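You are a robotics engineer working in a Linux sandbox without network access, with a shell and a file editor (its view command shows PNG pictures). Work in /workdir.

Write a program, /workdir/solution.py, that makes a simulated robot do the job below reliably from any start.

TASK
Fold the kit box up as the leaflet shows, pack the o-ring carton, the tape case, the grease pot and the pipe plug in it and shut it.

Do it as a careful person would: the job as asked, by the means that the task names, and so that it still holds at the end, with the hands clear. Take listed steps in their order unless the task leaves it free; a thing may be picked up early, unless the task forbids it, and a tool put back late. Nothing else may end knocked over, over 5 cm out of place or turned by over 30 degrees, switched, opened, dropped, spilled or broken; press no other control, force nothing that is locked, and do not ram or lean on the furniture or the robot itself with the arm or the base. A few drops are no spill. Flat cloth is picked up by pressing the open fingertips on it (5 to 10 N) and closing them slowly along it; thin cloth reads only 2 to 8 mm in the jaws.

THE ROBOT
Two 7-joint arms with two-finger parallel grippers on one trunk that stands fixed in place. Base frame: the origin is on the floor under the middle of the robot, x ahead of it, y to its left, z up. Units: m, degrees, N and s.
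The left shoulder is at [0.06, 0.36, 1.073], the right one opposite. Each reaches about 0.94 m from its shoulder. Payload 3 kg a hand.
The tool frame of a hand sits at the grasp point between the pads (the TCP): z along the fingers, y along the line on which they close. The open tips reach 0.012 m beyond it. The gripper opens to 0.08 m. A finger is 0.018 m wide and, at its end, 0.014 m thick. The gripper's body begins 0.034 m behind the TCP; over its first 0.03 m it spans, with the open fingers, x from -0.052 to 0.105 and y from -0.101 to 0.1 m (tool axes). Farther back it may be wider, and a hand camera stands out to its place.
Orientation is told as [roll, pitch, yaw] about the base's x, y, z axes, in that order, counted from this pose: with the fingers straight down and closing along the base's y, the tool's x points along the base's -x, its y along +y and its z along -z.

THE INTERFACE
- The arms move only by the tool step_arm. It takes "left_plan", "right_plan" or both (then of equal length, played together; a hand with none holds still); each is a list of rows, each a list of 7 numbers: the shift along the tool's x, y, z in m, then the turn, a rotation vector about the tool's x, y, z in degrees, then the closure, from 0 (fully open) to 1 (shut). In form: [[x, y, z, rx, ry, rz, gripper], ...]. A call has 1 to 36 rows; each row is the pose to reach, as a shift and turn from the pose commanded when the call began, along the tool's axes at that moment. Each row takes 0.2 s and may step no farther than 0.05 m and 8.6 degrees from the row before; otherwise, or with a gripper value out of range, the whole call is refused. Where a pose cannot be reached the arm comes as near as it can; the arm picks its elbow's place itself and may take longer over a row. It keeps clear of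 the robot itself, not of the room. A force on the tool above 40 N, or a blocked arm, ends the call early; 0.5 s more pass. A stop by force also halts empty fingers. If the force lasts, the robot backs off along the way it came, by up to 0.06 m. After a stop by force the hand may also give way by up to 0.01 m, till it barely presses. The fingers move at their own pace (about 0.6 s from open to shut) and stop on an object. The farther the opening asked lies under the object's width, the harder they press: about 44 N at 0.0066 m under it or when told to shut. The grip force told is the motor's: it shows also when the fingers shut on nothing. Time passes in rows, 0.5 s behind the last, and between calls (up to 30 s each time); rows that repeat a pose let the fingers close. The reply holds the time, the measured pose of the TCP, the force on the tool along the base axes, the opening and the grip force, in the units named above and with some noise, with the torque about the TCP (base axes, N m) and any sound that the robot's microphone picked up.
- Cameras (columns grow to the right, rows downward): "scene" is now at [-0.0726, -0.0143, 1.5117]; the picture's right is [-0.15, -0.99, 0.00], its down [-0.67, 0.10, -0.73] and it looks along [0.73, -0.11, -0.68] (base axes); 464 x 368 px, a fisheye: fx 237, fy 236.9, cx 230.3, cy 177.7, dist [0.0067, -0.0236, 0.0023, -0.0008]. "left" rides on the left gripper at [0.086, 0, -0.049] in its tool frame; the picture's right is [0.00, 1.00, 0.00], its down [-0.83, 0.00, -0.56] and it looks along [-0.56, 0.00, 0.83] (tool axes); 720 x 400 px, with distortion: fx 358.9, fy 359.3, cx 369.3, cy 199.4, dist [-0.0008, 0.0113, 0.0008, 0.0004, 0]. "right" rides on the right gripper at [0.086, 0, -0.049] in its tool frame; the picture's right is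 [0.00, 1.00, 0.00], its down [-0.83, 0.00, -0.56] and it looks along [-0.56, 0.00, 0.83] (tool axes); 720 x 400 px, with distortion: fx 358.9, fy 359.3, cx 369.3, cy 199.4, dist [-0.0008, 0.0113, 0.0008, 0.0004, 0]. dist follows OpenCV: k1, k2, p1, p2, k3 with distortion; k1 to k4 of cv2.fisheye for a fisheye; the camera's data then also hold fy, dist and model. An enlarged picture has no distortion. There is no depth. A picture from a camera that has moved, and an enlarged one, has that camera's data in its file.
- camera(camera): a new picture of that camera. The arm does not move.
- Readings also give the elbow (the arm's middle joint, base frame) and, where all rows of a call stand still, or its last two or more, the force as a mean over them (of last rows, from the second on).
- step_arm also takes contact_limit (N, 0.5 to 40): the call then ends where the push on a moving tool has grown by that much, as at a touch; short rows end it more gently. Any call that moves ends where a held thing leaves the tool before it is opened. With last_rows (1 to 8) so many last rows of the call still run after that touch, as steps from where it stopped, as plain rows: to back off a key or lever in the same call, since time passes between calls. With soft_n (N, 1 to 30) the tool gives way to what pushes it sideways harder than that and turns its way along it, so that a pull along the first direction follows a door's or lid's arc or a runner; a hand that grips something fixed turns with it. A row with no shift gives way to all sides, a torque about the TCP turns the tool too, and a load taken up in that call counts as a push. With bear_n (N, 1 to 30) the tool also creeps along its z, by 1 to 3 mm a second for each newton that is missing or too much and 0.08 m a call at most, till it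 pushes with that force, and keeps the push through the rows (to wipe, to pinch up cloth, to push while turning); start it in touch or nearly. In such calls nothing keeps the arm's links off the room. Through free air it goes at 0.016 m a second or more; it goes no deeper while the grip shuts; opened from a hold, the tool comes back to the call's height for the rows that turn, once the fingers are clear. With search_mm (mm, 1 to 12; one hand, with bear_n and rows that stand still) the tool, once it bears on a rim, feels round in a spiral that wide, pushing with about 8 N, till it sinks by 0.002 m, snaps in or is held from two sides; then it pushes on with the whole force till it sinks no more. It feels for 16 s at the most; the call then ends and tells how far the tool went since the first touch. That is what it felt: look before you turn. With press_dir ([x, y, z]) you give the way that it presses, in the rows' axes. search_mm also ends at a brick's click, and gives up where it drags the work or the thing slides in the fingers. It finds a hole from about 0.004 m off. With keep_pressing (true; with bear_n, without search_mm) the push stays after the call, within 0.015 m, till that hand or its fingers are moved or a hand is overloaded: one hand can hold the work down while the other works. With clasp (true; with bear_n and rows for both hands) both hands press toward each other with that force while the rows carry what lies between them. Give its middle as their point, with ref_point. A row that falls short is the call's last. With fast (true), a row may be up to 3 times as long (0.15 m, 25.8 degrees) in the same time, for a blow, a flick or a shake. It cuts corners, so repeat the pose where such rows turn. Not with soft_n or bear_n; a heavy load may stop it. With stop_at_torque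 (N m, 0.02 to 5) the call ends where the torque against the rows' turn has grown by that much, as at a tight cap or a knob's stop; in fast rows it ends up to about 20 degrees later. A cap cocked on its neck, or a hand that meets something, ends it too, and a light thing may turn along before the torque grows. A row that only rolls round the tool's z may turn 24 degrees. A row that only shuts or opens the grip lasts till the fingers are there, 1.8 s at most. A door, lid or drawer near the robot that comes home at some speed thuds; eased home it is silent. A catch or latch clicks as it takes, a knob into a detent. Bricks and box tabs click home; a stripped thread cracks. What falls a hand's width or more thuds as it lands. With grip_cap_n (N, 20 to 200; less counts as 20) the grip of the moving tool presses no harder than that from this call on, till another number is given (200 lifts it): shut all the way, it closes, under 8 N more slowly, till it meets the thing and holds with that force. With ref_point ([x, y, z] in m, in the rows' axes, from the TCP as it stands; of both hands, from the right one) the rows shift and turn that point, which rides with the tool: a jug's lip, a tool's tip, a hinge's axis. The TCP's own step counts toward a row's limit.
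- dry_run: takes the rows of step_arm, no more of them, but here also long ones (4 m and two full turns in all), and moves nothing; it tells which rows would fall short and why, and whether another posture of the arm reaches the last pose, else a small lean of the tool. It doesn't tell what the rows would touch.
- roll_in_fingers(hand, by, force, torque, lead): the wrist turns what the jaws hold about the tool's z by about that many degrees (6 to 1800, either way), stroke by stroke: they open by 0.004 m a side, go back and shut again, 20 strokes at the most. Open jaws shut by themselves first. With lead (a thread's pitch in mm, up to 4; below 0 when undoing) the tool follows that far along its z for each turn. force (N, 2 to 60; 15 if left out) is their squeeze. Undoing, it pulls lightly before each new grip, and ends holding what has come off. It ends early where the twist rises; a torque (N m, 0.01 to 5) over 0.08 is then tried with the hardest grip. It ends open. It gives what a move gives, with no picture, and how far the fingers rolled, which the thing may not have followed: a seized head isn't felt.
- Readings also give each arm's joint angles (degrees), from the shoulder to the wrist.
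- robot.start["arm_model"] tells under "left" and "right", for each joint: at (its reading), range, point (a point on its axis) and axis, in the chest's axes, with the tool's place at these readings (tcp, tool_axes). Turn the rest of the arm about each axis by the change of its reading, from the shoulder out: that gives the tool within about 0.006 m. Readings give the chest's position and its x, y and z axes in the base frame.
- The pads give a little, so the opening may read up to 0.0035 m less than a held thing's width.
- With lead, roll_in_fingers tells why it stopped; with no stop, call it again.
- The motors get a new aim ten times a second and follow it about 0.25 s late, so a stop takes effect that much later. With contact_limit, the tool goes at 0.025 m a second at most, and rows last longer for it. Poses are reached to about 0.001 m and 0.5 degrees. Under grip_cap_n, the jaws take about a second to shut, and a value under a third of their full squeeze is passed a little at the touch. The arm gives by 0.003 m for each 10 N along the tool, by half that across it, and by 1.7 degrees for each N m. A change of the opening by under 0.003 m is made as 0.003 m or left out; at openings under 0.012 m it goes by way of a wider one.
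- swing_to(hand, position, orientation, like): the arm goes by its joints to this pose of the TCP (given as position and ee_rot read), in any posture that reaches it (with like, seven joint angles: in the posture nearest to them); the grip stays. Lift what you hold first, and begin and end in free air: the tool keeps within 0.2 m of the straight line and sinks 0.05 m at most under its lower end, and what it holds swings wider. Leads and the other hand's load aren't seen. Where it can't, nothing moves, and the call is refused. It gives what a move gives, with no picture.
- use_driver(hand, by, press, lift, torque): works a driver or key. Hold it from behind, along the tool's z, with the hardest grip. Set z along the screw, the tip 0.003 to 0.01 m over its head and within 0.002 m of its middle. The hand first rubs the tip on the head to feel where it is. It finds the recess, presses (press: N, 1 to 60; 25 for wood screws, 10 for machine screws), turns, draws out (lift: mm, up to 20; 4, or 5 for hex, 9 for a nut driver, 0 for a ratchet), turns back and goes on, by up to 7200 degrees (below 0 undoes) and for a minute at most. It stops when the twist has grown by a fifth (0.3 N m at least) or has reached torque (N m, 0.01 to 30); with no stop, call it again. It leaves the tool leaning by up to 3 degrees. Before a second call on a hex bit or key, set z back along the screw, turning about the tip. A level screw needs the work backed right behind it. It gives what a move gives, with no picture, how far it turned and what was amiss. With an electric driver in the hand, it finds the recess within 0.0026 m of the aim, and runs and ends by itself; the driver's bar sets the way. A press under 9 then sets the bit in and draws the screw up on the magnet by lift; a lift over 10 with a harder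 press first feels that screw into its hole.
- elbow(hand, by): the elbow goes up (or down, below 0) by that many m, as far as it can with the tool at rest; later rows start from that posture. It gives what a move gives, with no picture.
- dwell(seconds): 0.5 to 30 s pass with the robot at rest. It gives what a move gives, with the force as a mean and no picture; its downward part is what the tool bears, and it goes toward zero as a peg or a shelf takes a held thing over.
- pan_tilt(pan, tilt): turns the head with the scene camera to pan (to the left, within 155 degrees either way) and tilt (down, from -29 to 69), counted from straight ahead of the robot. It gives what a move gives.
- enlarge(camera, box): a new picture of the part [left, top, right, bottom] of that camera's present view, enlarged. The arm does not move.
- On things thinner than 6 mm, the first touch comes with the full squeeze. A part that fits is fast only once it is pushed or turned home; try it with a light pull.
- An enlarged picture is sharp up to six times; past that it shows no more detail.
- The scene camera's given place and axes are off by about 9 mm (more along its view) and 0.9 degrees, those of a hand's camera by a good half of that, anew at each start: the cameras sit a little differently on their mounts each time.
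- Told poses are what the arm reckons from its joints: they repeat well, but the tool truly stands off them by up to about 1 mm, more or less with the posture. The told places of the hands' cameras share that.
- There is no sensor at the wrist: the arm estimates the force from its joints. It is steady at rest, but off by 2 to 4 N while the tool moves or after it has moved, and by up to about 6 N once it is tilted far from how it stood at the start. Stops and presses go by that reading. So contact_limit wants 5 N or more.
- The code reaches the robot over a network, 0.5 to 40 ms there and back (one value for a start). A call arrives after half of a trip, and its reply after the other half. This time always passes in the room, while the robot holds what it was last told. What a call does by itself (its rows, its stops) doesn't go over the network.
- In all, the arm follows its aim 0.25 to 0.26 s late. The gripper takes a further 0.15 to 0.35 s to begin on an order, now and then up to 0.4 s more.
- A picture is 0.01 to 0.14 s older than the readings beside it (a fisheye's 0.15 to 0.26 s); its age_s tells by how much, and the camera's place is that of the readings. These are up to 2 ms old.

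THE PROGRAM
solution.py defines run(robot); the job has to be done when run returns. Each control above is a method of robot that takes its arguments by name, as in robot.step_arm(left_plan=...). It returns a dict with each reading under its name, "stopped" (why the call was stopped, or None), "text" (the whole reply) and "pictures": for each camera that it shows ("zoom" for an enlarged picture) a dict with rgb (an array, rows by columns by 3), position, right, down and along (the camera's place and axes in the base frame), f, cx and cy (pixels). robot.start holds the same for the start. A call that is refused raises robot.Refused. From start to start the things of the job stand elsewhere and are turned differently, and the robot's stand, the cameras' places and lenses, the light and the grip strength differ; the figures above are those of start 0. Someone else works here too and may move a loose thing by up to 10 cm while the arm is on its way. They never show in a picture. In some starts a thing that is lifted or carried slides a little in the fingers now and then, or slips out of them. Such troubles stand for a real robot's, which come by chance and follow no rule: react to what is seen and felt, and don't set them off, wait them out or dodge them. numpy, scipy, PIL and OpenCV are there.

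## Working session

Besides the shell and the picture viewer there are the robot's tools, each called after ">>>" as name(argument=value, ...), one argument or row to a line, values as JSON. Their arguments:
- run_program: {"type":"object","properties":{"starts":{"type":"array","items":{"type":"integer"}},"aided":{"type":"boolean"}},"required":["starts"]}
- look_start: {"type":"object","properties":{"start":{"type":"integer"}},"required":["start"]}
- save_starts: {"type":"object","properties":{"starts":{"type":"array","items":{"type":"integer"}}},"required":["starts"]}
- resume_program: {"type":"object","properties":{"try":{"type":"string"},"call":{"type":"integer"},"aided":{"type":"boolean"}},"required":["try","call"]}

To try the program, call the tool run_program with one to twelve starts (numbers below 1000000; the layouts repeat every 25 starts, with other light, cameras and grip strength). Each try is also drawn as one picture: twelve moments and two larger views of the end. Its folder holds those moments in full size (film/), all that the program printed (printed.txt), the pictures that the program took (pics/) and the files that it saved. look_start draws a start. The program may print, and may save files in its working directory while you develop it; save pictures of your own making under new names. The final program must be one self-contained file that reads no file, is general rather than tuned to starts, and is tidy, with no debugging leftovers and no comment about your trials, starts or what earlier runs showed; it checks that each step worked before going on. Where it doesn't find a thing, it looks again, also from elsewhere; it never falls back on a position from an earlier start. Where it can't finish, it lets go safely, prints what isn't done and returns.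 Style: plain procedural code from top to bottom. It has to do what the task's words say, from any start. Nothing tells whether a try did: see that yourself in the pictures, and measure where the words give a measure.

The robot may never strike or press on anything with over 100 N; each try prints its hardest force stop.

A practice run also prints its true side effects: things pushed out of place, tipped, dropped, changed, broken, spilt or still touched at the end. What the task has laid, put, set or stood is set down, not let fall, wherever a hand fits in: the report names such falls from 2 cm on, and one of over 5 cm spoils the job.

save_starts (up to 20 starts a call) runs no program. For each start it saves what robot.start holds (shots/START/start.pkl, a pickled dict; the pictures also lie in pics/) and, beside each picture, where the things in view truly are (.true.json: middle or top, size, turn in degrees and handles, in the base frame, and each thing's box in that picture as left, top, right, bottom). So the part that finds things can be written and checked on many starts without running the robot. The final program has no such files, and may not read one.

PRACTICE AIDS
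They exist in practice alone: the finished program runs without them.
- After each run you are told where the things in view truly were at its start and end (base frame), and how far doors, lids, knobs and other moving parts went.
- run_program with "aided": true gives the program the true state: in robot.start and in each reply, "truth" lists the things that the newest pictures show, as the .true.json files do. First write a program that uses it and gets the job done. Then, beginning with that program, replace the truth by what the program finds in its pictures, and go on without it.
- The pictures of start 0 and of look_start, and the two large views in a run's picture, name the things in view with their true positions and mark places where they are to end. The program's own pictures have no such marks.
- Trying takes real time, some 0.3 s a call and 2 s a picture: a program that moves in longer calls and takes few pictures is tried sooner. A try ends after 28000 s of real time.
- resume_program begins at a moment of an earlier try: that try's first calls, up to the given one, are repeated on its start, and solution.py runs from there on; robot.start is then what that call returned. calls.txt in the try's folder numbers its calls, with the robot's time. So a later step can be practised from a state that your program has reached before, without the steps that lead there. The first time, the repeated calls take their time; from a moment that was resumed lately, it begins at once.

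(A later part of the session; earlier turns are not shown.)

>>> run_program(
  starts=[460,461,462,463,464,465,466,467,468,469,470,471],
  aided=false,
)

```text
start 460: the program ran to its end; ended at 417 s after 186 calls; force stops 0; side effects: none; picture: runs/078_start460/film.png
truly, at the start (base frame, m): kit box middle [0.612, -0.035, 0.761], turned 46.0 degrees; o-ring carton middle [0.823, -0.21, 0.775], turned -42.0 degrees; kit box inside top [0.611, -0.034, 0.763], turned 46.0 degrees; tape case middle [0.891, -0.273, 0.774], turned -42.0 degrees; grease pot middle [0.767, -0.272, 0.775], turned -42.0 degrees; pipe plug middle [0.836, -0.334, 0.775], turned -27.0 degrees; kit box lid middle [0.471, 0.102, 0.761], turned to -0.0 degrees (shut 90.0, open 0.0); kit box right lid wing middle [0.539, 0.176, 0.761], turned to 0.0 degrees (shut 90.0, open 0.0); kit box back wall middle [0.54, 0.035, 0.761], turned to 0.0 degrees (shut 90.0, open 0.0); kit box right back ear middle [0.617, 0.114, 0.761], turned to -0.0 degrees (shut 90.0, open 0.0); kit box lid flap middle [0.406, 0.165, 0.761], turned to 0.0 degrees (shut 90.0, open 0.0); kit box left lid wing middle [0.399, 0.032, 0.761], turned to 0.0 degrees (shut 90.0, open 0.0); kit box left front ear middle [0.608, -0.186, 0.761], turned to 0.0 degrees (shut 90.0, open 0.0); kit box left side middle [0.534, -0.115, 0.761], turned to -0.0 degrees (shut 90.0, open 0.0); kit box left back ear middle [0.463, -0.045, 0.761], turned to -0.0 degrees (shut 90.0, open 0.0); kit box right side middle [0.689, 0.044, 0.761], turned to -0.0 degrees (shut 90.0, open 0.0)
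truly, at the end (base frame, m): kit box middle [0.619, -0.066, 0.761], turned 45.0 degrees; kit box wall top middle [0.671, -0.118, 0.81], turned to 89.0 degrees (shut 90.0, open 0.0); kit box front wall middle [0.674, -0.12, 0.786], turned to 89.4 degrees (shut 90.0, open 0.0); kit box lid flap middle [0.666, -0.112, 0.792], turned to 87.5 degrees (shut 90.0, open 0.0); kit box lid middle [0.614, -0.061, 0.81], turned to 92.0 degrees (shut 90.0, open 0.0); kit box back wall middle [0.564, -0.011, 0.786], turned to 87.3 degrees (shut 90.0, open 0.0); kit box left lid wing middle [0.56, -0.12, 0.792], turned to 95.6 degrees (shut 90.0, open 0.0); kit box right lid wing middle [0.673, -0.006, 0.792], turned to 93.8 degrees (shut 90.0, open 0.0); kit box left side middle [0.558, -0.127, 0.786], turned to 90.0 degrees (shut 90.0, open 0.0); kit box right side middle [0.68, -0.004, 0.786], turned to 89.7 degrees (shut 90.0, open 0.0); green goods tray middle [0.828, -0.271, 0.766], turned -42.0 degrees; blue parts tray middle [0.948, -0.077, 0.77], turned -43.0 degrees; outlet tailpiece middle [0.753, 0.154, 0.791], turned -159.0 degrees; outlet union nut middle [0.746, 0.172, 0.791], turned 21.0 degrees; clear check valve middle [0.724, 0.229, 0.791], turned 21.0 degrees; inlet union nut middle [0.702, 0.286, 0.791], turned -159.0 degrees
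truly, parts that move: kit box lid turns from 90 (shut) to 0 (open) degrees: -0 at the start, -0.4 to 92.1 on the way, 92 at the end; kit box right lid wing turns from 90 (shut) to 0 (open) degrees: 0 at the start, 0 to 163.2 on the way, 93.8 at the end; kit box back wall turns from 90 (shut) to 0 (open) degrees: 0 at the start, -0.5 to 90.5 on the way, 87.3 at the end; kit box right back ear turns from 90 (shut) to 0 (open) degrees: -0 at the start, -28.8 to 89.4 on the way, 89.4 at the end; kit box lid flap turns from 90 (shut) to 0 (open) degrees: 0 at the start, 0 to 100.6 on the way, 87.5 at the end; kit box left lid wing turns from 90 (shut) to 0 (open) degrees: 0 at the start, 0 to 164 on the way, 95.6 at the end; kit box left front ear turns from 90 (shut) to 0 (open) degrees: 0 at the start, -31.3 to 91.2 on the way, 89.6 at the end; kit box left side turns from 90 (shut) to 0 (open) degrees: -0 at the start, -0 to 148.6 on the way, 90 at the end
The box is folded, packed and shut.

start 461: the program ran to its end; ended at 491 s after 226 calls; force stops 4, the hardest at 40 N; side effects: none; picture: runs/078_start461/film.png
truly, at the start (base frame, m): kit box middle [0.638, 0.001, 0.761], turned 72.0 degrees; o-ring carton middle [0.907, -0.255, 0.775], turned -132.0 degrees; kit box inside top [0.637, 0.001, 0.763], turned 72.0 degrees; tape case middle [0.842, -0.323, 0.774], turned -132.0 degrees; grease pot middle [0.845, -0.199, 0.775], turned -132.0 degrees; pipe plug middle [0.782, -0.267, 0.775], turned -117.0 degrees; outlet union nut middle [0.746, 0.171, 0.791], turned 21.0 degrees; outlet tailpiece middle [0.753, 0.154, 0.791], turned -159.0 degrees; clear check valve middle [0.724, 0.228, 0.791], turned 21.0 degrees; kit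 box right side middle [0.673, 0.106, 0.761], turned to -0.0 degrees (shut 90.0, open 0.0); inlet union nut middle [0.702, 0.286, 0.791], turned -159.0 degrees; kit box right back ear middle [0.577, 0.137, 0.761], turned to -0.0 degrees (shut 90.0, open 0.0); inlet tailpiece middle [0.696, 0.303, 0.791], turned 21.0 degrees; kit box right front ear middle [0.77, 0.074, 0.761], turned to 0.0 degrees (shut 90.0, open 0.0); kit box back wall middle [0.542, 0.032, 0.761], turned to 0.0 degrees (shut 90.0, open 0.0); kit box right lid wing middle [0.48, 0.158, 0.761], turned to 0.0 degrees (shut 90.0, open 0.0)
truly, at the end (base frame, m): kit box middle [0.62, -0.062, 0.761], turned 44.0 degrees; kit box wall top middle [0.671, -0.114, 0.81], turned to 88.6 degrees (shut 90.0, open 0.0); kit box front wall middle [0.673, -0.117, 0.786], turned to 89.4 degrees (shut 90.0, open 0.0); kit box lid flap middle [0.665, -0.108, 0.789], turned to 86.5 degrees (shut 90.0, open 0.0); kit box lid middle [0.615, -0.057, 0.809], turned to 93.1 degrees (shut 90.0, open 0.0); kit box back wall middle [0.566, -0.006, 0.786], turned to 87.4 degrees (shut 90.0, open 0.0); kit box left lid wing middle [0.559, -0.115, 0.791], turned to 94.9 degrees (shut 90.0, open 0.0); kit box right lid wing middle [0.674, -0.003, 0.791], turned to 96.3 degrees (shut 90.0, open 0.0); kit box left side middle [0.558, -0.122, 0.786], turned to 90.0 degrees (shut 90.0, open 0.0); kit box right side middle [0.682, -0.001, 0.786], turned to 89.6 degrees (shut 90.0, open 0.0); green goods tray middle [0.845, -0.26, 0.766], turned -132.0 degrees; blue parts tray middle [0.948, -0.078, 0.77], turned -43.0 degrees; outlet tailpiece middle [0.753, 0.154, 0.791], turned -159.0 degrees; outlet union nut middle [0.746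, 0.171, 0.791], turned 21.0 degrees; clear check valve middle [0.724, 0.228, 0.791], turned 21.0 degrees; inlet union nut middle [0.702, 0.286, 0.791], turned -159.0 degrees
truly, parts that move: kit box right side turns from 90 (shut) to 0 (open) degrees: -0 at the start, -0 to 144.2 on the way, 89.6 at the end; kit box right back ear turns from 90 (shut) to 0 (open) degrees: -0 at the start, -29 to 89.4 on the way, 89.4 at the end; kit box right front ear turns from 90 (shut) to 0 (open) degrees: 0 at the start, -31.4 to 90 on the way, 89.6 at the end; kit box back wall turns from 90 (shut) to 0 (open) degrees: 0 at the start, -0.6 to 90.5 on the way, 87.4 at the end; kit box right lid wing turns from 90 (shut) to 0 (open) degrees: 0 at the start, 0 to 165.2 on the way, 96.3 at the end; kit box lid turns from 90 (shut) to 0 (open) degrees: -0 at the start, -0.2 to 93.1 on the way, 93.1 at the end; kit box front wall turns from 90 (shut) to 0 (open) degrees: 0 at the start, 0 to 90.5 on the way, 89.4 at the end; kit box wall top turns from 90 (shut) to 0 (open) degrees: 0 at the start, 0 to 97.9 on the way, 88.6 at the end
The box is folded, packed and shut.

start 462: the program ran to its end; ended at 392 s after 171 calls; force stops 0; side effects: none; picture: runs/078_start462/film.png
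truly, at the start (base frame, m): kit box middle [0.611, -0.109, 0.761], turned 44.0 degrees; o-ring carton middle [0.817, -0.318, 0.775], turned -49.0 degrees; kit box inside top [0.61, -0.107, 0.763], turned 44.0 degrees; tape case middle [0.877, -0.389, 0.774], turned -49.0 degrees; grease pot middle [0.754, -0.373, 0.775], turned -49.0 degrees; pipe plug middle [0.815, -0.443, 0.775], turned -34.0 degrees; outlet union nut middle [0.711, 0.066, 0.791], turned 21.0 degrees; outlet tailpiece middle [0.717, 0.048, 0.791], turned -159.0 degrees; clear check valve middle [0.689, 0.123, 0.791], turned 21.0 degrees; kit box right back ear middle [0.621, 0.04, 0.761], turned to -0.0 degrees (shut 90.0, open 0.0); inlet union nut middle [0.667, 0.18, 0.791], turned -159.0 degrees; kit box right side middle [0.691, -0.032, 0.761], turned to -0.0 degrees (shut 90.0, open 0.0); inlet tailpiece middle [0.66, 0.197, 0.791], turned 21.0 degrees; kit box right lid wing middle [0.545, 0.105, 0.761], turned to 0.0 degrees (shut 90.0, open 0.0); kit box back wall middle [0.541, -0.036, 0.761], turned to 0.0 degrees (shut 90.0, open 0.0); kit box right front ear middle [0.762, -0.106, 0.761], turned to 0.0 degrees (shut 90.0, open 0.0)
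truly, at the end (base frame, m): kit box middle [0.58, -0.172, 0.761], turned 46.0 degrees; kit box wall top middle [0.633, -0.223, 0.81], turned to 89.9 degrees (shut 90.0, open 0.0); kit box front wall middle [0.635, -0.225, 0.786], turned to 89.4 degrees (shut 90.0, open 0.0); kit box lid flap middle [0.627, -0.217, 0.79], turned to 87.0 degrees (shut 90.0, open 0.0); kit box lid middle [0.575, -0.167, 0.809], turned to 92.6 degrees (shut 90.0, open 0.0); kit box back wall middle [0.524, -0.118, 0.786], turned to 87.4 degrees (shut 90.0, open 0.0); kit box left lid wing middle [0.522, -0.227, 0.791], turned to 96.7 degrees (shut 90.0, open 0.0); kit box right lid wing middle [0.633, -0.111, 0.791], turned to 94.2 degrees (shut 90.0, open 0.0); kit box left side middle [0.52, -0.235, 0.786], turned to 90.0 degrees (shut 90.0, open 0.0); kit box right side middle [0.64, -0.11, 0.786], turned to 89.5 degrees (shut 90.0, open 0.0); green goods tray middle [0.815, -0.379, 0.766], turned -49.0 degrees; blue parts tray middle [0.912, -0.183, 0.77], turned -43.0 degrees; outlet tailpiece middle [0.717, 0.048, 0.791], turned -159.0 degrees; outlet union nut middle [0.711, 0.066, 0.791], turned 21.0 degrees; clear check valve middle [0.689, 0.123, 0.791], turned 21.0 degrees; inlet union nut middle [0.667, 0.18, 0.791], turned -159.0 degrees
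truly, parts that move: kit box right back ear turns from 90 (shut) to 0 (open) degrees: -0 at the start, -28.9 to 89.4 on the way, 89.4 at the end; kit box right side turns from 90 (shut) to 0 (open) degrees: -0 at the start, -0 to 143.8 on the way, 89.5 at the end; kit box right lid wing turns from 90 (shut) to 0 (open) degrees: 0 at the start, 0 to 164.4 on the way, 94.2 at the end; kit box back wall turns from 90 (shut) to 0 (open) degrees: 0 at the start, -1 to 90.5 on the way, 87.4 at the end; kit box right front ear turns from 90 (shut) to 0 (open) degrees: 0 at the start, -31.3 to 89.9 on the way, 89.6 at the end; kit box lid turns from 90 (shut) to 0 (open) degrees: -0 at the start, -0.1 to 92.6 on the way, 92.6 at the end; kit box front wall turns from 90 (shut) to 0 (open) degrees: 0 at the start, 0 to 90.4 on the way, 89.4 at the end; kit box wall top turns from 90 (shut) to 0 (open) degrees: 0 at the start, 0 to 97.6 on the way, 89.9 at the end
The box is folded, packed and shut.

start 463: the program ran to its end; ended at 468 s after 206 calls; force stops 0; side effects: none; picture: runs/078_start463/film.png
truly, at the start (base frame, m): kit box middle [0.643, -0.031, 0.761], turned 42.0 degrees; o-ring carton middle [0.851, -0.254, 0.775], turned -57.0 degrees; kit box inside top [0.642, -0.03, 0.763], turned 42.0 degrees; tape case middle [0.901, -0.332, 0.774], turned -57.0 degrees; grease pot middle [0.781, -0.3, 0.775], turned -57.0 degrees; pipe plug middle [0.832, -0.378, 0.775], turned -42.0 degrees; outlet tailpiece middle [0.753, 0.084, 0.791], turned -159.0 degrees; outlet union nut middle [0.746, 0.101, 0.791], turned 21.0 degrees; clear check valve middle [0.724, 0.158, 0.791], turned 21.0 degrees; kit box right side middle [0.725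, 0.044, 0.761], turned to -0.0 degrees (shut 90.0, open 0.0); kit box right back ear middle [0.657, 0.118, 0.761], turned to -0.0 degrees (shut 90.0, open 0.0); kit box back wall middle [0.575, 0.043, 0.761], turned to 0.0 degrees (shut 90.0, open 0.0); kit box right front ear middle [0.794, -0.032, 0.761], turned to 0.0 degrees (shut 90.0, open 0.0); inlet union nut middle [0.702, 0.215, 0.791], turned -159.0 degrees; kit box front wall middle [0.711, -0.105, 0.761], turned to 0.0 degrees (shut 90.0, open 0.0); inlet tailpiece middle [0.695, 0.232, 0.791], turned 21.0 degrees
truly, at the end (base frame, m): kit box middle [0.622, -0.141, 0.761], turned 44.0 degrees; kit box wall top middle [0.673, -0.193, 0.81], turned to 88.8 degrees (shut 90.0, open 0.0); kit box front wall middle [0.675, -0.196, 0.786], turned to 89.4 degrees (shut 90.0, open 0.0); kit box lid flap middle [0.667, -0.187, 0.79], turned to 87.0 degrees (shut 90.0, open 0.0); kit box lid middle [0.617, -0.136, 0.809], turned to 92.7 degrees (shut 90.0, open 0.0); kit box back wall middle [0.568, -0.085, 0.786], turned to 87.4 degrees (shut 90.0, open 0.0); kit box left lid wing middle [0.562, -0.194, 0.791], turned to 95.8 degrees (shut 90.0, open 0.0); kit box right lid wing middle [0.677, -0.082, 0.791], turned to 94.7 degrees (shut 90.0, open 0.0); kit box right side middle [0.684, -0.08, 0.786], turned to 89.5 degrees (shut 90.0, open 0.0); kit box left side middle [0.56, -0.201, 0.786], turned to 89.8 degrees (shut 90.0, open 0.0); green goods tray middle [0.841, -0.314, 0.766], turned -57.0 degrees; blue parts tray middle [0.948, -0.148, 0.77], turned -43.0 degrees; outlet tailpiece middle [0.753, 0.084, 0.791], turned -159.0 degrees; outlet union nut middle [0.746, 0.101, 0.791], turned 21.0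 degrees; clear check valve middle [0.724, 0.158, 0.791], turned 21.0 degrees; inlet union nut middle [0.702, 0.215, 0.791], turned -159.0 degrees
truly, parts that move: kit box right side turns from 90 (shut) to 0 (open) degrees: -0 at the start, -0 to 144 on the way, 89.5 at the end; kit box right back ear turns from 90 (shut) to 0 (open) degrees: -0 at the start, -28.4 to 89.4 on the way, 89.4 at the end; kit box back wall turns from 90 (shut) to 0 (open) degrees: 0 at the start, -0.4 to 90.5 on the way, 87.4 at the end; kit box right front ear turns from 90 (shut) to 0 (open) degrees: 0 at the start, -30.5 to 89.6 on the way, 89.6 at the end; kit box front wall turns from 90 (shut) to 0 (open) degrees: 0 at the start, 0 to 89.9 on the way, 89.4 at the end; kit box lid turns from 90 (shut) to 0 (open) degrees: -0 at the start, -0.1 to 92.7 on the way, 92.7 at the end; kit box wall top turns from 90 (shut) to 0 (open) degrees: 0 at the start, 0 to 97.6 on the way, 88.8 at the end; kit box lid flap turns from 90 (shut) to 0 (open) degrees: 0 at the start, 0 to 97.7 on the way, 87 at the end
The box is folded, packed and shut.

start 464: the program ran to its end; ended at 397 s after 171 calls; force stops 0; side effects: none; picture: runs/078_start464/film.png
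truly, at the start (base frame, m): kit box middle [0.666, -0.031, 0.761], turned 74.0 degrees; o-ring carton middle [0.869, -0.23, 0.775], turned -45.0 degrees; kit box inside top [0.664, -0.03, 0.763], turned 74.0 degrees; tape case middle [0.933, -0.298, 0.774], turned -45.0 degrees; grease pot middle [0.81, -0.29, 0.775], turned -45.0 degrees; pipe plug middle [0.875, -0.356, 0.775], turned -30.0 degrees; kit box right lid wing middle [0.502, 0.121, 0.761], turned to 0.0 degrees (shut 90.0, open 0.0); kit box lid middle [0.477, 0.024, 0.761], turned to -0.0 degrees (shut 90.0, open 0.0); kit box right back ear middle [0.6, 0.103, 0.761], turned to -0.0 degrees (shut 90.0, open 0.0); kit box back wall middle [0.569, -0.003, 0.761], turned to 0.0 degrees (shut 90.0, open 0.0); kit box lid flap middle [0.39, 0.049, 0.761], turned to 0.0 degrees (shut 90.0, open 0.0); kit box left lid wing middle [0.447, -0.072, 0.761], turned to 0.0 degrees (shut 90.0, open 0.0); kit box right side middle [0.696, 0.076, 0.761], turned to -0.0 degrees (shut 90.0, open 0.0); kit box left back ear middle [0.539, -0.109, 0.761], turned to 0.0 degrees (shut 90.0, open 0.0); outlet union nut middle [0.746, 0.172, 0.791], turned 21.0 degrees; outlet tailpiece middle [0.753, 0.154, 0.791], turned -159.0 degrees
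truly, at the end (base frame, m): kit box middle [0.623, -0.065, 0.761], turned 45.0 degrees; kit box wall top middle [0.675, -0.117, 0.81], turned to 88.8 degrees (shut 90.0, open 0.0); kit box front wall middle [0.678, -0.119, 0.786], turned to 89.4 degrees (shut 90.0, open 0.0); kit box lid flap middle [0.67, -0.111, 0.792], turned to 87.8 degrees (shut 90.0, open 0.0); kit box lid middle [0.618, -0.06, 0.811], turned to 91.7 degrees (shut 90.0, open 0.0); kit box back wall middle [0.568, -0.011, 0.786], turned to 87.3 degrees (shut 90.0, open 0.0); kit box left lid wing middle [0.564, -0.12, 0.793], turned to 95.4 degrees (shut 90.0, open 0.0); kit box right lid wing middle [0.677, -0.006, 0.793], turned to 95.7 degrees (shut 90.0, open 0.0); kit box left side middle [0.562, -0.127, 0.786], turned to 89.9 degrees (shut 90.0, open 0.0); kit box right side middle [0.684, -0.004, 0.786], turned to 89.5 degrees (shut 90.0, open 0.0); green goods tray middle [0.871, -0.292, 0.766], turned -45.0 degrees; blue parts tray middle [0.948, -0.077, 0.77], turned -43.0 degrees; outlet tailpiece middle [0.753, 0.154, 0.791], turned -159.0 degrees; outlet union nut middle [0.746, 0.172, 0.791], turned 21.0 degrees; clear check valve middle [0.724, 0.229, 0.791], turned 21.0 degrees; inlet union nut middle [0.702, 0.286, 0.791], turned -159.0 degrees
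truly, parts that move: kit box right lid wing turns from 90 (shut) to 0 (open) degrees: 0 at the start, 0 to 164.4 on the way, 95.7 at the end; kit box lid turns from 90 (shut) to 0 (open) degrees: -0 at the start, -0 to 92.1 on the way, 91.7 at the end; kit box right back ear turns from 90 (shut) to 0 (open) degrees: -0 at the start, -29.1 to 89.4 on the way, 89.4 at the end; kit box back wall turns from 90 (shut) to 0 (open) degrees: 0 at the start, -0.3 to 90.6 on the way, 87.3 at the end; kit box lid flap turns from 90 (shut) to 0 (open) degrees: 0 at the start, 0 to 98 on the way, 87.8 at the end; kit box left lid wing turns from 90 (shut) to 0 (open) degrees: 0 at the start, 0 to 165 on the way, 95.4 at the end; kit box right side turns from 90 (shut) to 0 (open) degrees: -0 at the start, -0 to 144.3 on the way, 89.5 at the end; kit box left back ear turns from 90 (shut) to 0 (open) degrees: 0 at the start, -32.9 to 90.1 on the way, 89.4 at the end
The box is folded, packed and shut.

start 465: the program ran to its end; ended at 436 s after 215 calls; force stops 1, the hardest at 40 N; side effects: none; picture: runs/078_start465/film.png
truly, at the start (base frame, m): kit box middle [0.621, -0.054, 0.761], turned 53.0 degrees; o-ring carton middle [0.851, -0.285, 0.775], turned -46.0 degrees; kit box inside top [0.62, -0.053, 0.763], turned 53.0 degrees; tape case middle [0.915, -0.353, 0.774], turned -46.0 degrees; grease pot middle [0.791, -0.343, 0.775], turned -46.0 degrees; pipe plug middle [0.856, -0.41, 0.775], turned -31.0 degrees; kit box lid middle [0.463, 0.063, 0.761], turned to -0.0 degrees (shut 90.0, open 0.0); kit box left lid wing middle [0.401, -0.016, 0.761], turned to 0.0 degrees (shut 90.0, open 0.0); kit box left front ear middle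 [0.638, -0.204, 0.761], turned to 0.0 degrees (shut 90.0, open 0.0); kit box lid flap middle [0.39, 0.117, 0.761], turned to 0.0 degrees (shut 90.0, open 0.0); kit box left side middle [0.555, -0.143, 0.761], turned to -0.0 degrees (shut 90.0, open 0.0); kit box back wall middle [0.54, 0.006, 0.761], turned to 0.0 degrees (shut 90.0, open 0.0); kit box left back ear middle [0.475, -0.083, 0.761], turned to -0.0 degrees (shut 90.0, open 0.0); kit box right lid wing middle [0.521, 0.145, 0.761], turned to 0.0 degrees (shut 90.0, open 0.0); kit box right back ear middle [0.606, 0.094, 0.761], turned to -0.0 degrees (shut 90.0, open 0.0); kit box front wall middle [0.702, -0.114, 0.761], turned to 0.0 degrees (shut 90.0, open 0.0)
truly, at the end (base frame, m): kit box middle [0.566, -0.087, 0.762], turned 44.0 degrees; o-ring carton middle [0.851, -0.285, 0.775], turned -46.0 degrees; kit box inside top [0.565, -0.086, 0.763], turned 44.0 degrees; kit box left front ear middle [0.575, -0.183, 0.788], turned to 86.9 degrees (shut 90.0, open 0.0); kit box inner wall middle [0.643, -0.167, 0.803], turned to 3.8 degrees (shut 90.0, open 0.0); kit box right side middle [0.63, -0.026, 0.786], turned to 84.9 degrees (shut 90.0, open 0.0); kit box right back ear middle [0.558, 0.01, 0.788], turned to 84.7 degrees (shut 90.0, open 0.0); kit box wall top middle [0.651, -0.175, 0.779], turned to 93.8 degrees (shut 90.0, open 0.0); kit box front wall middle [0.636, -0.159, 0.768], turned to 16.7 degrees (shut 90.0, open 0.0); kit box left side middle [0.502, -0.149, 0.786], turned to 84.1 degrees (shut 90.0, open 0.0); kit box right front ear middle [0.661, -0.1, 0.788], turned to 86.4 degrees (shut 90.0, open 0.0); kit box back wall middle [0.496, -0.015, 0.762], turned to -0.0 degrees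 (shut 90.0, open 0.0); kit box left back ear middle [0.469, -0.077, 0.788], turned to 85.8 degrees (shut 90.0, open 0.0); kit box right lid wing middle [0.5, 0.126, 0.762], turned to 0.3 degrees (shut 90.0, open 0.0); clear check valve middle [0.724, 0.158, 0.791], turned 21.0 degrees; kit box lid middle [0.43, 0.054, 0.762], turned to 0.0 degrees (shut 90.0, open 0.0)
truly, parts that move: kit box lid turns from 90 (shut) to 0 (open) degrees: -0 at the start, -0.1 to 0.2 on the way, 0 at the end; kit box left lid wing turns from 90 (shut) to 0 (open) degrees: 0 at the start, 0 to 0.1 on the way, 0.1 at the end; kit box left front ear turns from 90 (shut) to 0 (open) degrees: 0 at the start, -54.5 to 107.9 on the way, 86.9 at the end; kit box lid flap turns from 90 (shut) to 0 (open) degrees: 0 at the start, 0 to 0.1 on the way, 0.1 at the end; kit box left side turns from 90 (shut) to 0 (open) degrees: -0 at the start, -0 to 155.8 on the way, 84.1 at the end; kit box back wall turns from 90 (shut) to 0 (open) degrees: 0 at the start, -2.2 to 7.6 on the way, -0 at the end; kit box left back ear turns from 90 (shut) to 0 (open) degrees: -0 at the start, -61.2 to 86.5 on the way, 85.8 at the end; kit box right lid wing turns from 90 (shut) to 0 (open) degrees: 0 at the start, 0 to 0.3 on the way, 0.3 at the end
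Stopped, since a move ended early. Not done: roll the front wall over them; fold up the lid's right wing; fold up the lid's left wing; fold up the lid's flap; fold up the back wall; pack the o-ring carton; pack the tape case; pack the grease pot; pack the pipe plug; shut the lid.

start 466: the program ran to its end; ended at 394 s after 171 calls; force stops 0; side effects: none; picture: runs/078_start466/film.png
truly, at the start (base frame, m): kit box middle [0.643, 0.01, 0.761], turned 68.0 degrees; o-ring carton middle [0.848, -0.205, 0.775], turned -43.0 degrees; kit box inside top [0.642, 0.011, 0.763], turned 68.0 degrees; tape case middle [0.915, -0.27, 0.774], turned -43.0 degrees; grease pot middle [0.791, -0.266, 0.775], turned -43.0 degrees; pipe plug middle [0.858, -0.33, 0.775], turned -28.0 degrees; kit box left lid wing middle [0.421, -0.007, 0.761], turned to 0.0 degrees (shut 90.0, open 0.0); kit box lid middle [0.462, 0.085, 0.761], turned to -0.0 degrees (shut 90.0, open 0.0); kit box lid flap middle [0.378, 0.12, 0.761], turned to -0.0 degrees (shut 90.0, open 0.0); kit box back wall middle [0.55, 0.048, 0.761], turned to 0.0 degrees (shut 90.0, open 0.0); kit box left back ear middle [0.508, -0.054, 0.761], turned to -0.0 degrees (shut 90.0, open 0.0); kit box right lid wing middle [0.497, 0.179, 0.761], turned to 0.0 degrees (shut 90.0, open 0.0); kit box right back ear middle [0.593, 0.15, 0.761], turned to -0.0 degrees (shut 90.0, open 0.0); kit box left side middle [0.601, -0.092, 0.761], turned to -0.0 degrees (shut 90.0, open 0.0); kit box right side middle [0.685, 0.112, 0.761], turned to -0.0 degrees (shut 90.0, open 0.0); kit box left front ear middle [0.696, -0.131, 0.761], turned to 0.0 degrees (shut 90.0, open 0.0)
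truly, at the end (base frame, m): kit box middle [0.621, -0.063, 0.761], turned 46.0 degrees; kit box wall top middle [0.673, -0.114, 0.81], turned to 88.6 degrees (shut 90.0, open 0.0); kit box front wall middle [0.676, -0.117, 0.786], turned to 89.4 degrees (shut 90.0, open 0.0); kit box lid flap middle [0.667, -0.109, 0.788], turned to 86.5 degrees (shut 90.0, open 0.0); kit box back wall middle [0.565, -0.009, 0.786], turned to 87.4 degrees (shut 90.0, open 0.0); kit box lid middle [0.616, -0.058, 0.809], turned to 93.2 degrees (shut 90.0, open 0.0); kit box left lid wing middle [0.562, -0.118, 0.79], turned to 94.9 degrees (shut 90.0, open 0.0); kit box right lid wing middle [0.674, -0.002, 0.79], turned to 94.1 degrees (shut 90.0, open 0.0); kit box left side middle [0.56, -0.125, 0.786], turned to 90.0 degrees (shut 90.0, open 0.0); kit box right side middle [0.681, -0.001, 0.786], turned to 89.6 degrees (shut 90.0, open 0.0); green goods tray middle [0.852, -0.267, 0.766], turned -43.0 degrees; blue parts tray middle [0.948, -0.077, 0.77], turned -43.0 degrees; outlet tailpiece middle [0.753, 0.154, 0.791], turned -159.0 degrees; outlet union nut middle [0.746, 0.172, 0.791], turned 21.0 degrees; clear check valve middle [0.724, 0.229, 0.791], turned 21.0 degrees; inlet union nut middle [0.702, 0.286, 0.791], turned -159.0 degrees
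truly, parts that move: kit box left lid wing turns from 90 (shut) to 0 (open) degrees: 0 at the start, 0 to 162.2 on the way, 94.9 at the end; kit box lid turns from 90 (shut) to 0 (open) degrees: -0 at the start, -0 to 93.2 on the way, 93.2 at the end; kit box lid flap turns from 90 (shut) to 0 (open) degrees: -0 at the start, -0 to 96.6 on the way, 86.5 at the end; kit box back wall turns from 90 (shut) to 0 (open) degrees: 0 at the start, -0.2 to 90.5 on the way, 87.4 at the end; kit box left back ear turns from 90 (shut) to 0 (open) degrees: -0 at the start, -32.2 to 90.1 on the way, 89.4 at the end; kit box right lid wing turns from 90 (shut) to 0 (open) degrees: 0 at the start, 0 to 165 on the way, 94.1 at the end; kit box right back ear turns from 90 (shut) to 0 (open) degrees: -0 at the start, -29.1 to 89.4 on the way, 89.4 at the end; kit box left side turns from 90 (shut) to 0 (open) degrees: -0 at the start, -0 to 148.9 on the way, 90 at the end
The box is folded, packed and shut.

start 467: the program ran to its end; ended at 400 s after 168 calls; force stops 1, the hardest at 40 N; side effects: none; picture: runs/078_start467/film.png
truly, at the start (base frame, m): kit box middle [0.648, 0.025, 0.761], turned 58.0 degrees; o-ring carton middle [0.849, -0.308, 0.775], turned 139.0 degrees; kit box inside top [0.647, 0.026, 0.763], turned 58.0 degrees; tape case middle [0.78, -0.246, 0.774], turned 139.0 degrees; grease pot middle [0.904, -0.244, 0.775], turned 139.0 degrees; pipe plug middle [0.834, -0.184, 0.775], turned 154.0 degrees; clear check valve middle [0.724, 0.229, 0.791], turned 21.0 degrees; inlet union nut middle [0.702, 0.286, 0.791], turned -159.0 degrees; inlet tailpiece middle [0.695, 0.303, 0.791], turned 21.0 degrees; outlet union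 nut middle [0.746, 0.172, 0.791], turned 21.0 degrees; kit box right back ear middle [0.622, 0.172, 0.761], turned to -0.0 degrees (shut 90.0, open 0.0); outlet tailpiece middle [0.753, 0.154, 0.791], turned -159.0 degrees; kit box right lid wing middle [0.533, 0.216, 0.761], turned to 0.0 degrees (shut 90.0, open 0.0); kit box left front ear middle [0.676, -0.123, 0.761], turned to 0.0 degrees (shut 90.0, open 0.0); kit box right side middle [0.707, 0.119, 0.761], turned to -0.0 degrees (shut 90.0, open 0.0); kit box back wall middle [0.563, 0.078, 0.761], turned to 0.0 degrees (shut 90.0, open 0.0)
truly, at the end (base frame, m): kit box middle [0.619, -0.066, 0.761], turned 46.0 degrees; kit box wall top middle [0.672, -0.117, 0.81], turned to 88.9 degrees (shut 90.0, open 0.0); kit box front wall middle [0.675, -0.119, 0.786], turned to 89.4 degrees (shut 90.0, open 0.0); kit box lid flap middle [0.666, -0.111, 0.79], turned to 87.2 degrees (shut 90.0, open 0.0); kit box lid middle [0.614, -0.061, 0.81], turned to 92.4 degrees (shut 90.0, open 0.0); kit box back wall middle [0.563, -0.013, 0.786], turned to 87.4 degrees (shut 90.0, open 0.0); kit box left lid wing middle [0.561, -0.121, 0.792], turned to 96.8 degrees (shut 90.0, open 0.0); kit box right lid wing middle [0.672, -0.005, 0.791], turned to 94.2 degrees (shut 90.0, open 0.0); kit box left side middle [0.559, -0.129, 0.786], turned to 89.9 degrees (shut 90.0, open 0.0); kit box right side middle [0.679, -0.004, 0.786], turned to 89.6 degrees (shut 90.0, open 0.0); green goods tray middle [0.843, -0.247, 0.766], turned 139.0 degrees; blue parts tray middle [0.948, -0.077, 0.77], turned -43.0 degrees; outlet tailpiece middle [0.753, 0.154, 0.791], turned -159.0 degrees; outlet union nut middle [0.746, 0.172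, 0.791], turned 21.0 degrees; clear check valve middle [0.724, 0.229, 0.791], turned 21.0 degrees; inlet union nut middle [0.702, 0.286, 0.791], turned -159.0 degrees
truly, parts that move: kit box right back ear turns from 90 (shut) to 0 (open) degrees: -0 at the start, -28.8 to 89.4 on the way, 89.4 at the end; kit box right lid wing turns from 90 (shut) to 0 (open) degrees: 0 at the start, 0 to 165.1 on the way, 94.2 at the end; kit box left front ear turns from 90 (shut) to 0 (open) degrees: 0 at the start, -33.3 to 91.5 on the way, 89.6 at the end; kit box right side turns from 90 (shut) to 0 (open) degrees: -0 at the start, -0 to 144 on the way, 89.6 at the end; kit box back wall turns from 90 (shut) to 0 (open) degrees: 0 at the start, -0.2 to 90.5 on the way, 87.4 at the end; kit box front wall turns from 90 (shut) to 0 (open) degrees: 0 at the start, 0 to 90.5 on the way, 89.4 at the end; kit box lid turns from 90 (shut) to 0 (open) degrees: -0 at the start, -0 to 92.4 on the way, 92.4 at the end; kit box wall top turns from 90 (shut) to 0 (open) degrees: 0 at the start, 0 to 97.9 on the way, 88.9 at the end
The box is folded, packed and shut.

start 468: the program ran to its end; ended at 423 s after 179 calls; force stops 0; side effects: none; picture: runs/078_start468/film.png
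truly, at the start (base frame, m): kit box middle [0.628, -0.023, 0.761], turned 36.0 degrees; o-ring carton middle [0.866, -0.221, 0.775], turned -35.0 degrees; kit box inside top [0.627, -0.021, 0.763], turned 36.0 degrees; tape case middle [0.941, -0.277, 0.774], turned -35.0 degrees; grease pot middle [0.818, -0.29, 0.775], turned -35.0 degrees; pipe plug middle [0.894, -0.344, 0.775], turned -20.0 degrees; kit box right back ear middle [0.657, 0.124, 0.761], turned to -0.0 degrees (shut 90.0, open 0.0); kit box right lid wing middle [0.59, 0.197, 0.761], turned to 0.0 degrees (shut 90.0, open 0.0); outlet union nut middle [0.746, 0.171, 0.791], turned 21.0 degrees; outlet tailpiece middle [0.753, 0.154, 0.791], turned -159.0 degrees; clear check valve middle [0.724, 0.228, 0.791], turned 21.0 degrees; kit box back wall middle [0.568, 0.058, 0.761], turned to 0.0 degrees (shut 90.0, open 0.0); kit box lid middle [0.512, 0.135, 0.761], turned to -0.0 degrees (shut 90.0, open 0.0); inlet union nut middle [0.702, 0.286, 0.791], turned -159.0 degrees; kit box right side middle [0.717, 0.043, 0.761], turned to -0.0 degrees (shut 90.0, open 0.0); inlet tailpiece middle [0.696, 0.303, 0.791], turned 21.0 degrees
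truly, at the end (base frame, m): kit box middle [0.622, -0.065, 0.761], turned 45.0 degrees; kit box wall top middle [0.674, -0.117, 0.81], turned to 88.7 degrees (shut 90.0, open 0.0); kit box front wall middle [0.676, -0.119, 0.786], turned to 89.4 degrees (shut 90.0, open 0.0); kit box lid flap middle [0.668, -0.111, 0.792], turned to 87.5 degrees (shut 90.0, open 0.0); kit box back wall middle [0.568, -0.009, 0.786], turned to 87.3 degrees (shut 90.0, open 0.0); kit box lid middle [0.617, -0.059, 0.81], turned to 92.0 degrees (shut 90.0, open 0.0); kit box left lid wing middle [0.562, -0.118, 0.792], turned to 95.6 degrees (shut 90.0, open 0.0); kit box right lid wing middle [0.677, -0.005, 0.792], turned to 94.8 degrees (shut 90.0, open 0.0); kit box left side middle [0.56, -0.125, 0.786], turned to 89.9 degrees (shut 90.0, open 0.0); kit box right side middle [0.684, -0.004, 0.786], turned to 89.5 degrees (shut 90.0, open 0.0); green goods tray middle [0.879, -0.282, 0.766], turned -35.0 degrees; blue parts tray middle [0.948, -0.078, 0.77], turned -43.0 degrees; outlet tailpiece middle [0.753, 0.154, 0.791], turned -159.0 degrees; outlet union nut middle [0.746, 0.171, 0.791], turned 21.0 degrees; clear check valve middle [0.724, 0.228, 0.791], turned 21.0 degrees; inlet union nut middle [0.702, 0.286, 0.791], turned -159.0 degrees
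truly, parts that move: kit box right back ear turns from 90 (shut) to 0 (open) degrees: -0 at the start, -29 to 89.4 on the way, 89.4 at the end; kit box right lid wing turns from 90 (shut) to 0 (open) degrees: 0 at the start, 0 to 164.5 on the way, 94.8 at the end; kit box back wall turns from 90 (shut) to 0 (open) degrees: 0 at the start, -0.2 to 90.5 on the way, 87.3 at the end; kit box lid turns from 90 (shut) to 0 (open) degrees: -0 at the start, -0 to 92.1 on the way, 92 at the end; kit box right side turns from 90 (shut) to 0 (open) degrees: -0 at the start, -0 to 144 on the way, 89.5 at the end; kit box front wall turns from 90 (shut) to 0 (open) degrees: 0 at the start, 0 to 90 on the way, 89.4 at the end; kit box wall top turns from 90 (shut) to 0 (open) degrees: 0 at the start, 0 to 97.6 on the way, 88.7 at the end; kit box inner wall turns from 90 (shut) to 0 (open) degrees: 0 at the start, 0 to 110 on the way, 90.5 at the end
The box is folded, packed and shut.

start 469: the program ran to its end; ended at 397 s after 167 calls; force stops 0; side effects: none; picture: runs/078_start469/film.png
truly, at the start (base frame, m): kit box middle [0.618, 0.033, 0.761], turned 25.0 degrees; o-ring carton middle [0.875, -0.22, 0.775], turned -44.0 degrees; kit box inside top [0.617, 0.035, 0.763], turned 25.0 degrees; tape case middle [0.941, -0.286, 0.774], turned -44.0 degrees; grease pot middle [0.817, -0.28, 0.775], turned -44.0 degrees; pipe plug middle [0.884, -0.345, 0.775], turned -29.0 degrees; clear check valve middle [0.724, 0.229, 0.791], turned 21.0 degrees; outlet union nut middle [0.746, 0.172, 0.791], turned 21.0 degrees; outlet tailpiece middle [0.753, 0.154, 0.791], turned -159.0 degrees; kit box right back ear middle [0.677, 0.17, 0.761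], turned to -0.0 degrees (shut 90.0, open 0.0); inlet union nut middle [0.702, 0.286, 0.791], turned -159.0 degrees; kit box back wall middle [0.576, 0.125, 0.761], turned to 0.0 degrees (shut 90.0, open 0.0); inlet tailpiece middle [0.695, 0.303, 0.791], turned 21.0 degrees; kit box right lid wing middle [0.626, 0.256, 0.761], turned to 0.0 degrees (shut 90.0, open 0.0); kit box right side middle [0.719, 0.079, 0.761], turned to -0.0 degrees (shut 90.0, open 0.0); kit box lid middle [0.536, 0.212, 0.761], turned to -0.0 degrees (shut 90.0, open 0.0)
truly, at the end (base frame, m): kit box middle [0.626, -0.069, 0.761], turned 45.0 degrees; kit box wall top middle [0.678, -0.12, 0.81], turned to 88.8 degrees (shut 90.0, open 0.0); kit box front wall middle [0.681, -0.123, 0.786], turned to 89.4 degrees (shut 90.0, open 0.0); kit box lid flap middle [0.672, -0.115, 0.79], turned to 87.2 degrees (shut 90.0, open 0.0); kit box lid middle [0.621, -0.064, 0.81], turned to 92.4 degrees (shut 90.0, open 0.0); kit box back wall middle [0.571, -0.014, 0.786], turned to 87.4 degrees (shut 90.0, open 0.0); kit box left lid wing middle [0.567, -0.123, 0.792], turned to 96.1 degrees (shut 90.0, open 0.0); kit box right lid wing middle [0.68, -0.008, 0.792], turned to 93.7 degrees (shut 90.0, open 0.0); kit box left side middle [0.565, -0.13, 0.786], turned to 90.0 degrees (shut 90.0, open 0.0); kit box right side middle [0.687, -0.007, 0.786], turned to 89.5 degrees (shut 90.0, open 0.0); green goods tray middle [0.879, -0.281, 0.766], turned -44.0 degrees; blue parts tray middle [0.948, -0.077, 0.77], turned -43.0 degrees; outlet tailpiece middle [0.753, 0.154, 0.791], turned -159.0 degrees; outlet union nut middle [0.746, 0.172, 0.791], turned 21.0 degrees; clear check valve middle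 [0.724, 0.229, 0.791], turned 21.0 degrees; inlet union nut middle [0.702, 0.286, 0.791], turned -159.0 degrees
truly, parts that move: kit box right back ear turns from 90 (shut) to 0 (open) degrees: -0 at the start, -28.4 to 89.4 on the way, 89.4 at the end; kit box back wall turns from 90 (shut) to 0 (open) degrees: 0 at the start, -0.3 to 90.5 on the way, 87.4 at the end; kit box right lid wing turns from 90 (shut) to 0 (open) degrees: 0 at the start, 0 to 164.3 on the way, 93.7 at the end; kit box right side turns from 90 (shut) to 0 (open) degrees: -0 at the start, -0 to 143.1 on the way, 89.5 at the end; kit box lid turns from 90 (shut) to 0 (open) degrees: -0 at the start, -0 to 92.4 on the way, 92.4 at the end; kit box front wall turns from 90 (shut) to 0 (open) degrees: 0 at the start, 0 to 90.4 on the way, 89.4 at the end; kit box wall top turns from 90 (shut) to 0 (open) degrees: 0 at the start, 0 to 97.7 on the way, 88.8 at the end; kit box lid flap turns from 90 (shut) to 0 (open) degrees: 0 at the start, 0 to 97.5 on the way, 87.2 at the end
The box is folded, packed and shut.

start 470: the program ran to its end; ended at 474 s after 216 calls; force stops 2, the hardest at 40 N; side effects: none; picture: runs/078_start470/film.png
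truly, at the start (base frame, m): kit box middle [0.622, 0.048, 0.761], turned 62.0 degrees; o-ring carton middle [0.833, -0.199, 0.775], turned -55.0 degrees; kit box inside top [0.62, 0.049, 0.763], turned 62.0 degrees; tape case middle [0.885, -0.276, 0.774], turned -55.0 degrees; grease pot middle [0.764, -0.248, 0.775], turned -55.0 degrees; pipe plug middle [0.818, -0.324, 0.775], turned -40.0 degrees; kit box back wall middle [0.533, 0.095, 0.761], turned to 0.0 degrees (shut 90.0, open 0.0); kit box left back ear middle [0.482, -0.003, 0.761], turned to -0.0 degrees (shut 90.0, open 0.0); kit box lid middle [0.448, 0.14, 0.761], turned to -0.0 degrees (shut 90.0, open 0.0); kit box left lid wing middle [0.399, 0.052, 0.761], turned to 0.0 degrees (shut 90.0, open 0.0); kit box left side middle [0.57, -0.05, 0.761], turned to -0.0 degrees (shut 90.0, open 0.0); kit box lid flap middle [0.368, 0.182, 0.761], turned to 0.0 degrees (shut 90.0, open 0.0); kit box right back ear middle [0.584, 0.193, 0.761], turned to -0.0 degrees (shut 90.0, open 0.0); kit box right lid wing middle [0.492, 0.23, 0.761], turned to 0.0 degrees (shut 90.0, open 0.0); kit box right side middle [0.673, 0.146, 0.761], turned to -0.0 degrees (shut 90.0, open 0.0); kit box front wall middle [0.711, 0.001, 0.761], turned to 0.0 degrees (shut 90.0, open 0.0)
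truly, at the end (base frame, m): kit box middle [0.621, -0.064, 0.761], turned 46.0 degrees; kit box wall top middle [0.674, -0.115, 0.81], turned to 89.2 degrees (shut 90.0, open 0.0); kit box front wall middle [0.677, -0.117, 0.786], turned to 89.4 degrees (shut 90.0, open 0.0); kit box lid flap middle [0.668, -0.109, 0.788], turned to 86.5 degrees (shut 90.0, open 0.0); kit box lid middle [0.616, -0.059, 0.809], turned to 93.2 degrees (shut 90.0, open 0.0); kit box back wall middle [0.566, -0.01, 0.786], turned to 87.4 degrees (shut 90.0, open 0.0); kit box left lid wing middle [0.563, -0.118, 0.79], turned to 97.8 degrees (shut 90.0, open 0.0); kit box right lid wing middle [0.674, -0.003, 0.79], turned to 96.2 degrees (shut 90.0, open 0.0); kit box left side middle [0.561, -0.126, 0.786], turned to 90.0 degrees (shut 90.0, open 0.0); kit box right side middle [0.682, -0.001, 0.786], turned to 89.6 degrees (shut 90.0, open 0.0); green goods tray middle [0.825, -0.26, 0.766], turned -55.0 degrees; blue parts tray middle [0.948, -0.078, 0.77], turned -43.0 degrees; outlet tailpiece middle [0.753, 0.154, 0.791], turned -159.0 degrees; outlet union nut middle [0.746, 0.171, 0.791], turned 21.0 degrees; clear check valve middle [0.724, 0.228, 0.791], turned 21.0 degrees; inlet union nut middle [0.702, 0.286, 0.791], turned -159.0 degrees
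truly, parts that move: kit box back wall turns from 90 (shut) to 0 (open) degrees: 0 at the start, -0.5 to 90.5 on the way, 87.4 at the end; kit box left back ear turns from 90 (shut) to 0 (open) degrees: -0 at the start, -60.4 to 90.1 on the way, 89.4 at the end; kit box lid turns from 90 (shut) to 0 (open) degrees: -0 at the start, -0.2 to 93.2 on the way, 93.2 at the end; kit box left lid wing turns from 90 (shut) to 0 (open) degrees: 0 at the start, 0 to 171.9 on the way, 97.8 at the end; kit box left side turns from 90 (shut) to 0 (open) degrees: -0 at the start, -0 to 155.5 on the way, 90 at the end; kit box lid flap turns from 90 (shut) to 0 (open) degrees: 0 at the start, 0 to 96.7 on the way, 86.5 at the end; kit box right back ear turns from 90 (shut) to 0 (open) degrees: -0 at the start, -29.1 to 89.4 on the way, 89.4 at the end; kit box right lid wing turns from 90 (shut) to 0 (open) degrees: 0 at the start, 0 to 165.1 on the way, 96.2 at the end
The box is folded, packed and shut.

start 471: the program ran to its end; ended at 394 s after 169 calls; force stops 1, the hardest at 40 N; side effects: none; picture: runs/078_start471/film.png
truly, at the start (base frame, m): kit box middle [0.631, -0.063, 0.761], turned 33.0 degrees; o-ring carton middle [0.858, -0.274, 0.775], turned -39.0 degrees; kit box inside top [0.63, -0.062, 0.763], turned 33.0 degrees; tape case middle [0.929, -0.334, 0.774], turned -39.0 degrees; grease pot middle [0.805, -0.34, 0.775], turned -39.0 degrees; pipe plug middle [0.878, -0.398, 0.775], turned -24.0 degrees; kit box left lid wing middle [0.439, 0.05, 0.761], turned to 0.0 degrees (shut 90.0, open 0.0); kit box lid middle [0.525, 0.102, 0.761], turned to -0.0 degrees (shut 90.0, open 0.0); kit box left back ear middle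 [0.484, -0.039, 0.761], turned to -0.0 degrees (shut 90.0, open 0.0); kit box back wall middle [0.577, 0.021, 0.761], turned to 0.0 degrees (shut 90.0, open 0.0); kit box lid flap middle [0.475, 0.178, 0.761], turned to 0.0 degrees (shut 90.0, open 0.0); kit box right lid wing middle [0.607, 0.159, 0.761], turned to 0.0 degrees (shut 90.0, open 0.0); kit box right back ear middle [0.67, 0.081, 0.761], turned to -0.0 degrees (shut 90.0, open 0.0); kit box left side middle [0.538, -0.123, 0.761], turned to -0.0 degrees (shut 90.0, open 0.0); clear check valve middle [0.724, 0.158, 0.791], turned 21.0 degrees; outlet union nut middle [0.746, 0.101, 0.791], turned 21.0 degrees
truly, at the end (base frame, m): kit box middle [0.618, -0.133, 0.761], turned 46.0 degrees; kit box wall top middle [0.671, -0.184, 0.81], turned to 89.0 degrees (shut 90.0, open 0.0); kit box front wall middle [0.674, -0.186, 0.786], turned to 89.4 degrees (shut 90.0, open 0.0); kit box lid flap middle [0.665, -0.178, 0.789], turned to 86.6 degrees (shut 90.0, open 0.0); kit box lid middle [0.613, -0.128, 0.809], turned to 93.0 degrees (shut 90.0, open 0.0); kit box back wall middle [0.562, -0.079, 0.786], turned to 87.4 degrees (shut 90.0, open 0.0); kit box left lid wing middle [0.56, -0.188, 0.791], turned to 96.6 degrees (shut 90.0, open 0.0); kit box right lid wing middle [0.671, -0.072, 0.791], turned to 93.6 degrees (shut 90.0, open 0.0); kit box left side middle [0.558, -0.195, 0.786], turned to 89.7 degrees (shut 90.0, open 0.0); kit box right side middle [0.678, -0.07, 0.786], turned to 89.6 degrees (shut 90.0, open 0.0); green goods tray middle [0.867, -0.335, 0.766], turned -39.0 degrees; blue parts tray middle [0.948, -0.148, 0.77], turned -43.0 degrees; outlet tailpiece middle [0.753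, 0.084, 0.791], turned -159.0 degrees; outlet union nut middle [0.746, 0.101, 0.791], turned 21.0 degrees; clear check valve middle [0.724, 0.158, 0.791], turned 21.0 degrees; inlet union nut middle [0.702, 0.215, 0.791], turned -159.0 degrees
truly, parts that move: kit box left lid wing turns from 90 (shut) to 0 (open) degrees: 0 at the start, 0 to 166.4 on the way, 96.6 at the end; kit box lid turns from 90 (shut) to 0 (open) degrees: -0 at the start, -0 to 93 on the way, 93 at the end; kit box left back ear turns from 90 (shut) to 0 (open) degrees: -0 at the start, -32.9 to 90.1 on the way, 89.4 at the end; kit box back wall turns from 90 (shut) to 0 (open) degrees: 0 at the start, -0.3 to 90.5 on the way, 87.4 at the end; kit box lid flap turns from 90 (shut) to 0 (open) degrees: 0 at the start, 0 to 97.3 on the way, 86.6 at the end; kit box right lid wing turns from 90 (shut) to 0 (open) degrees: 0 at the start, 0 to 163.7 on the way, 93.6 at the end; kit box right back ear turns from 90 (shut) to 0 (open) degrees: -0 at the start, -28.5 to 89.4 on the way, 89.4 at the end; kit box left side turns from 90 (shut) to 0 (open) degrees: -0 at the start, -0 to 149.1 on the way, 89.7 at the end
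The box is folded, packed and shut.
```

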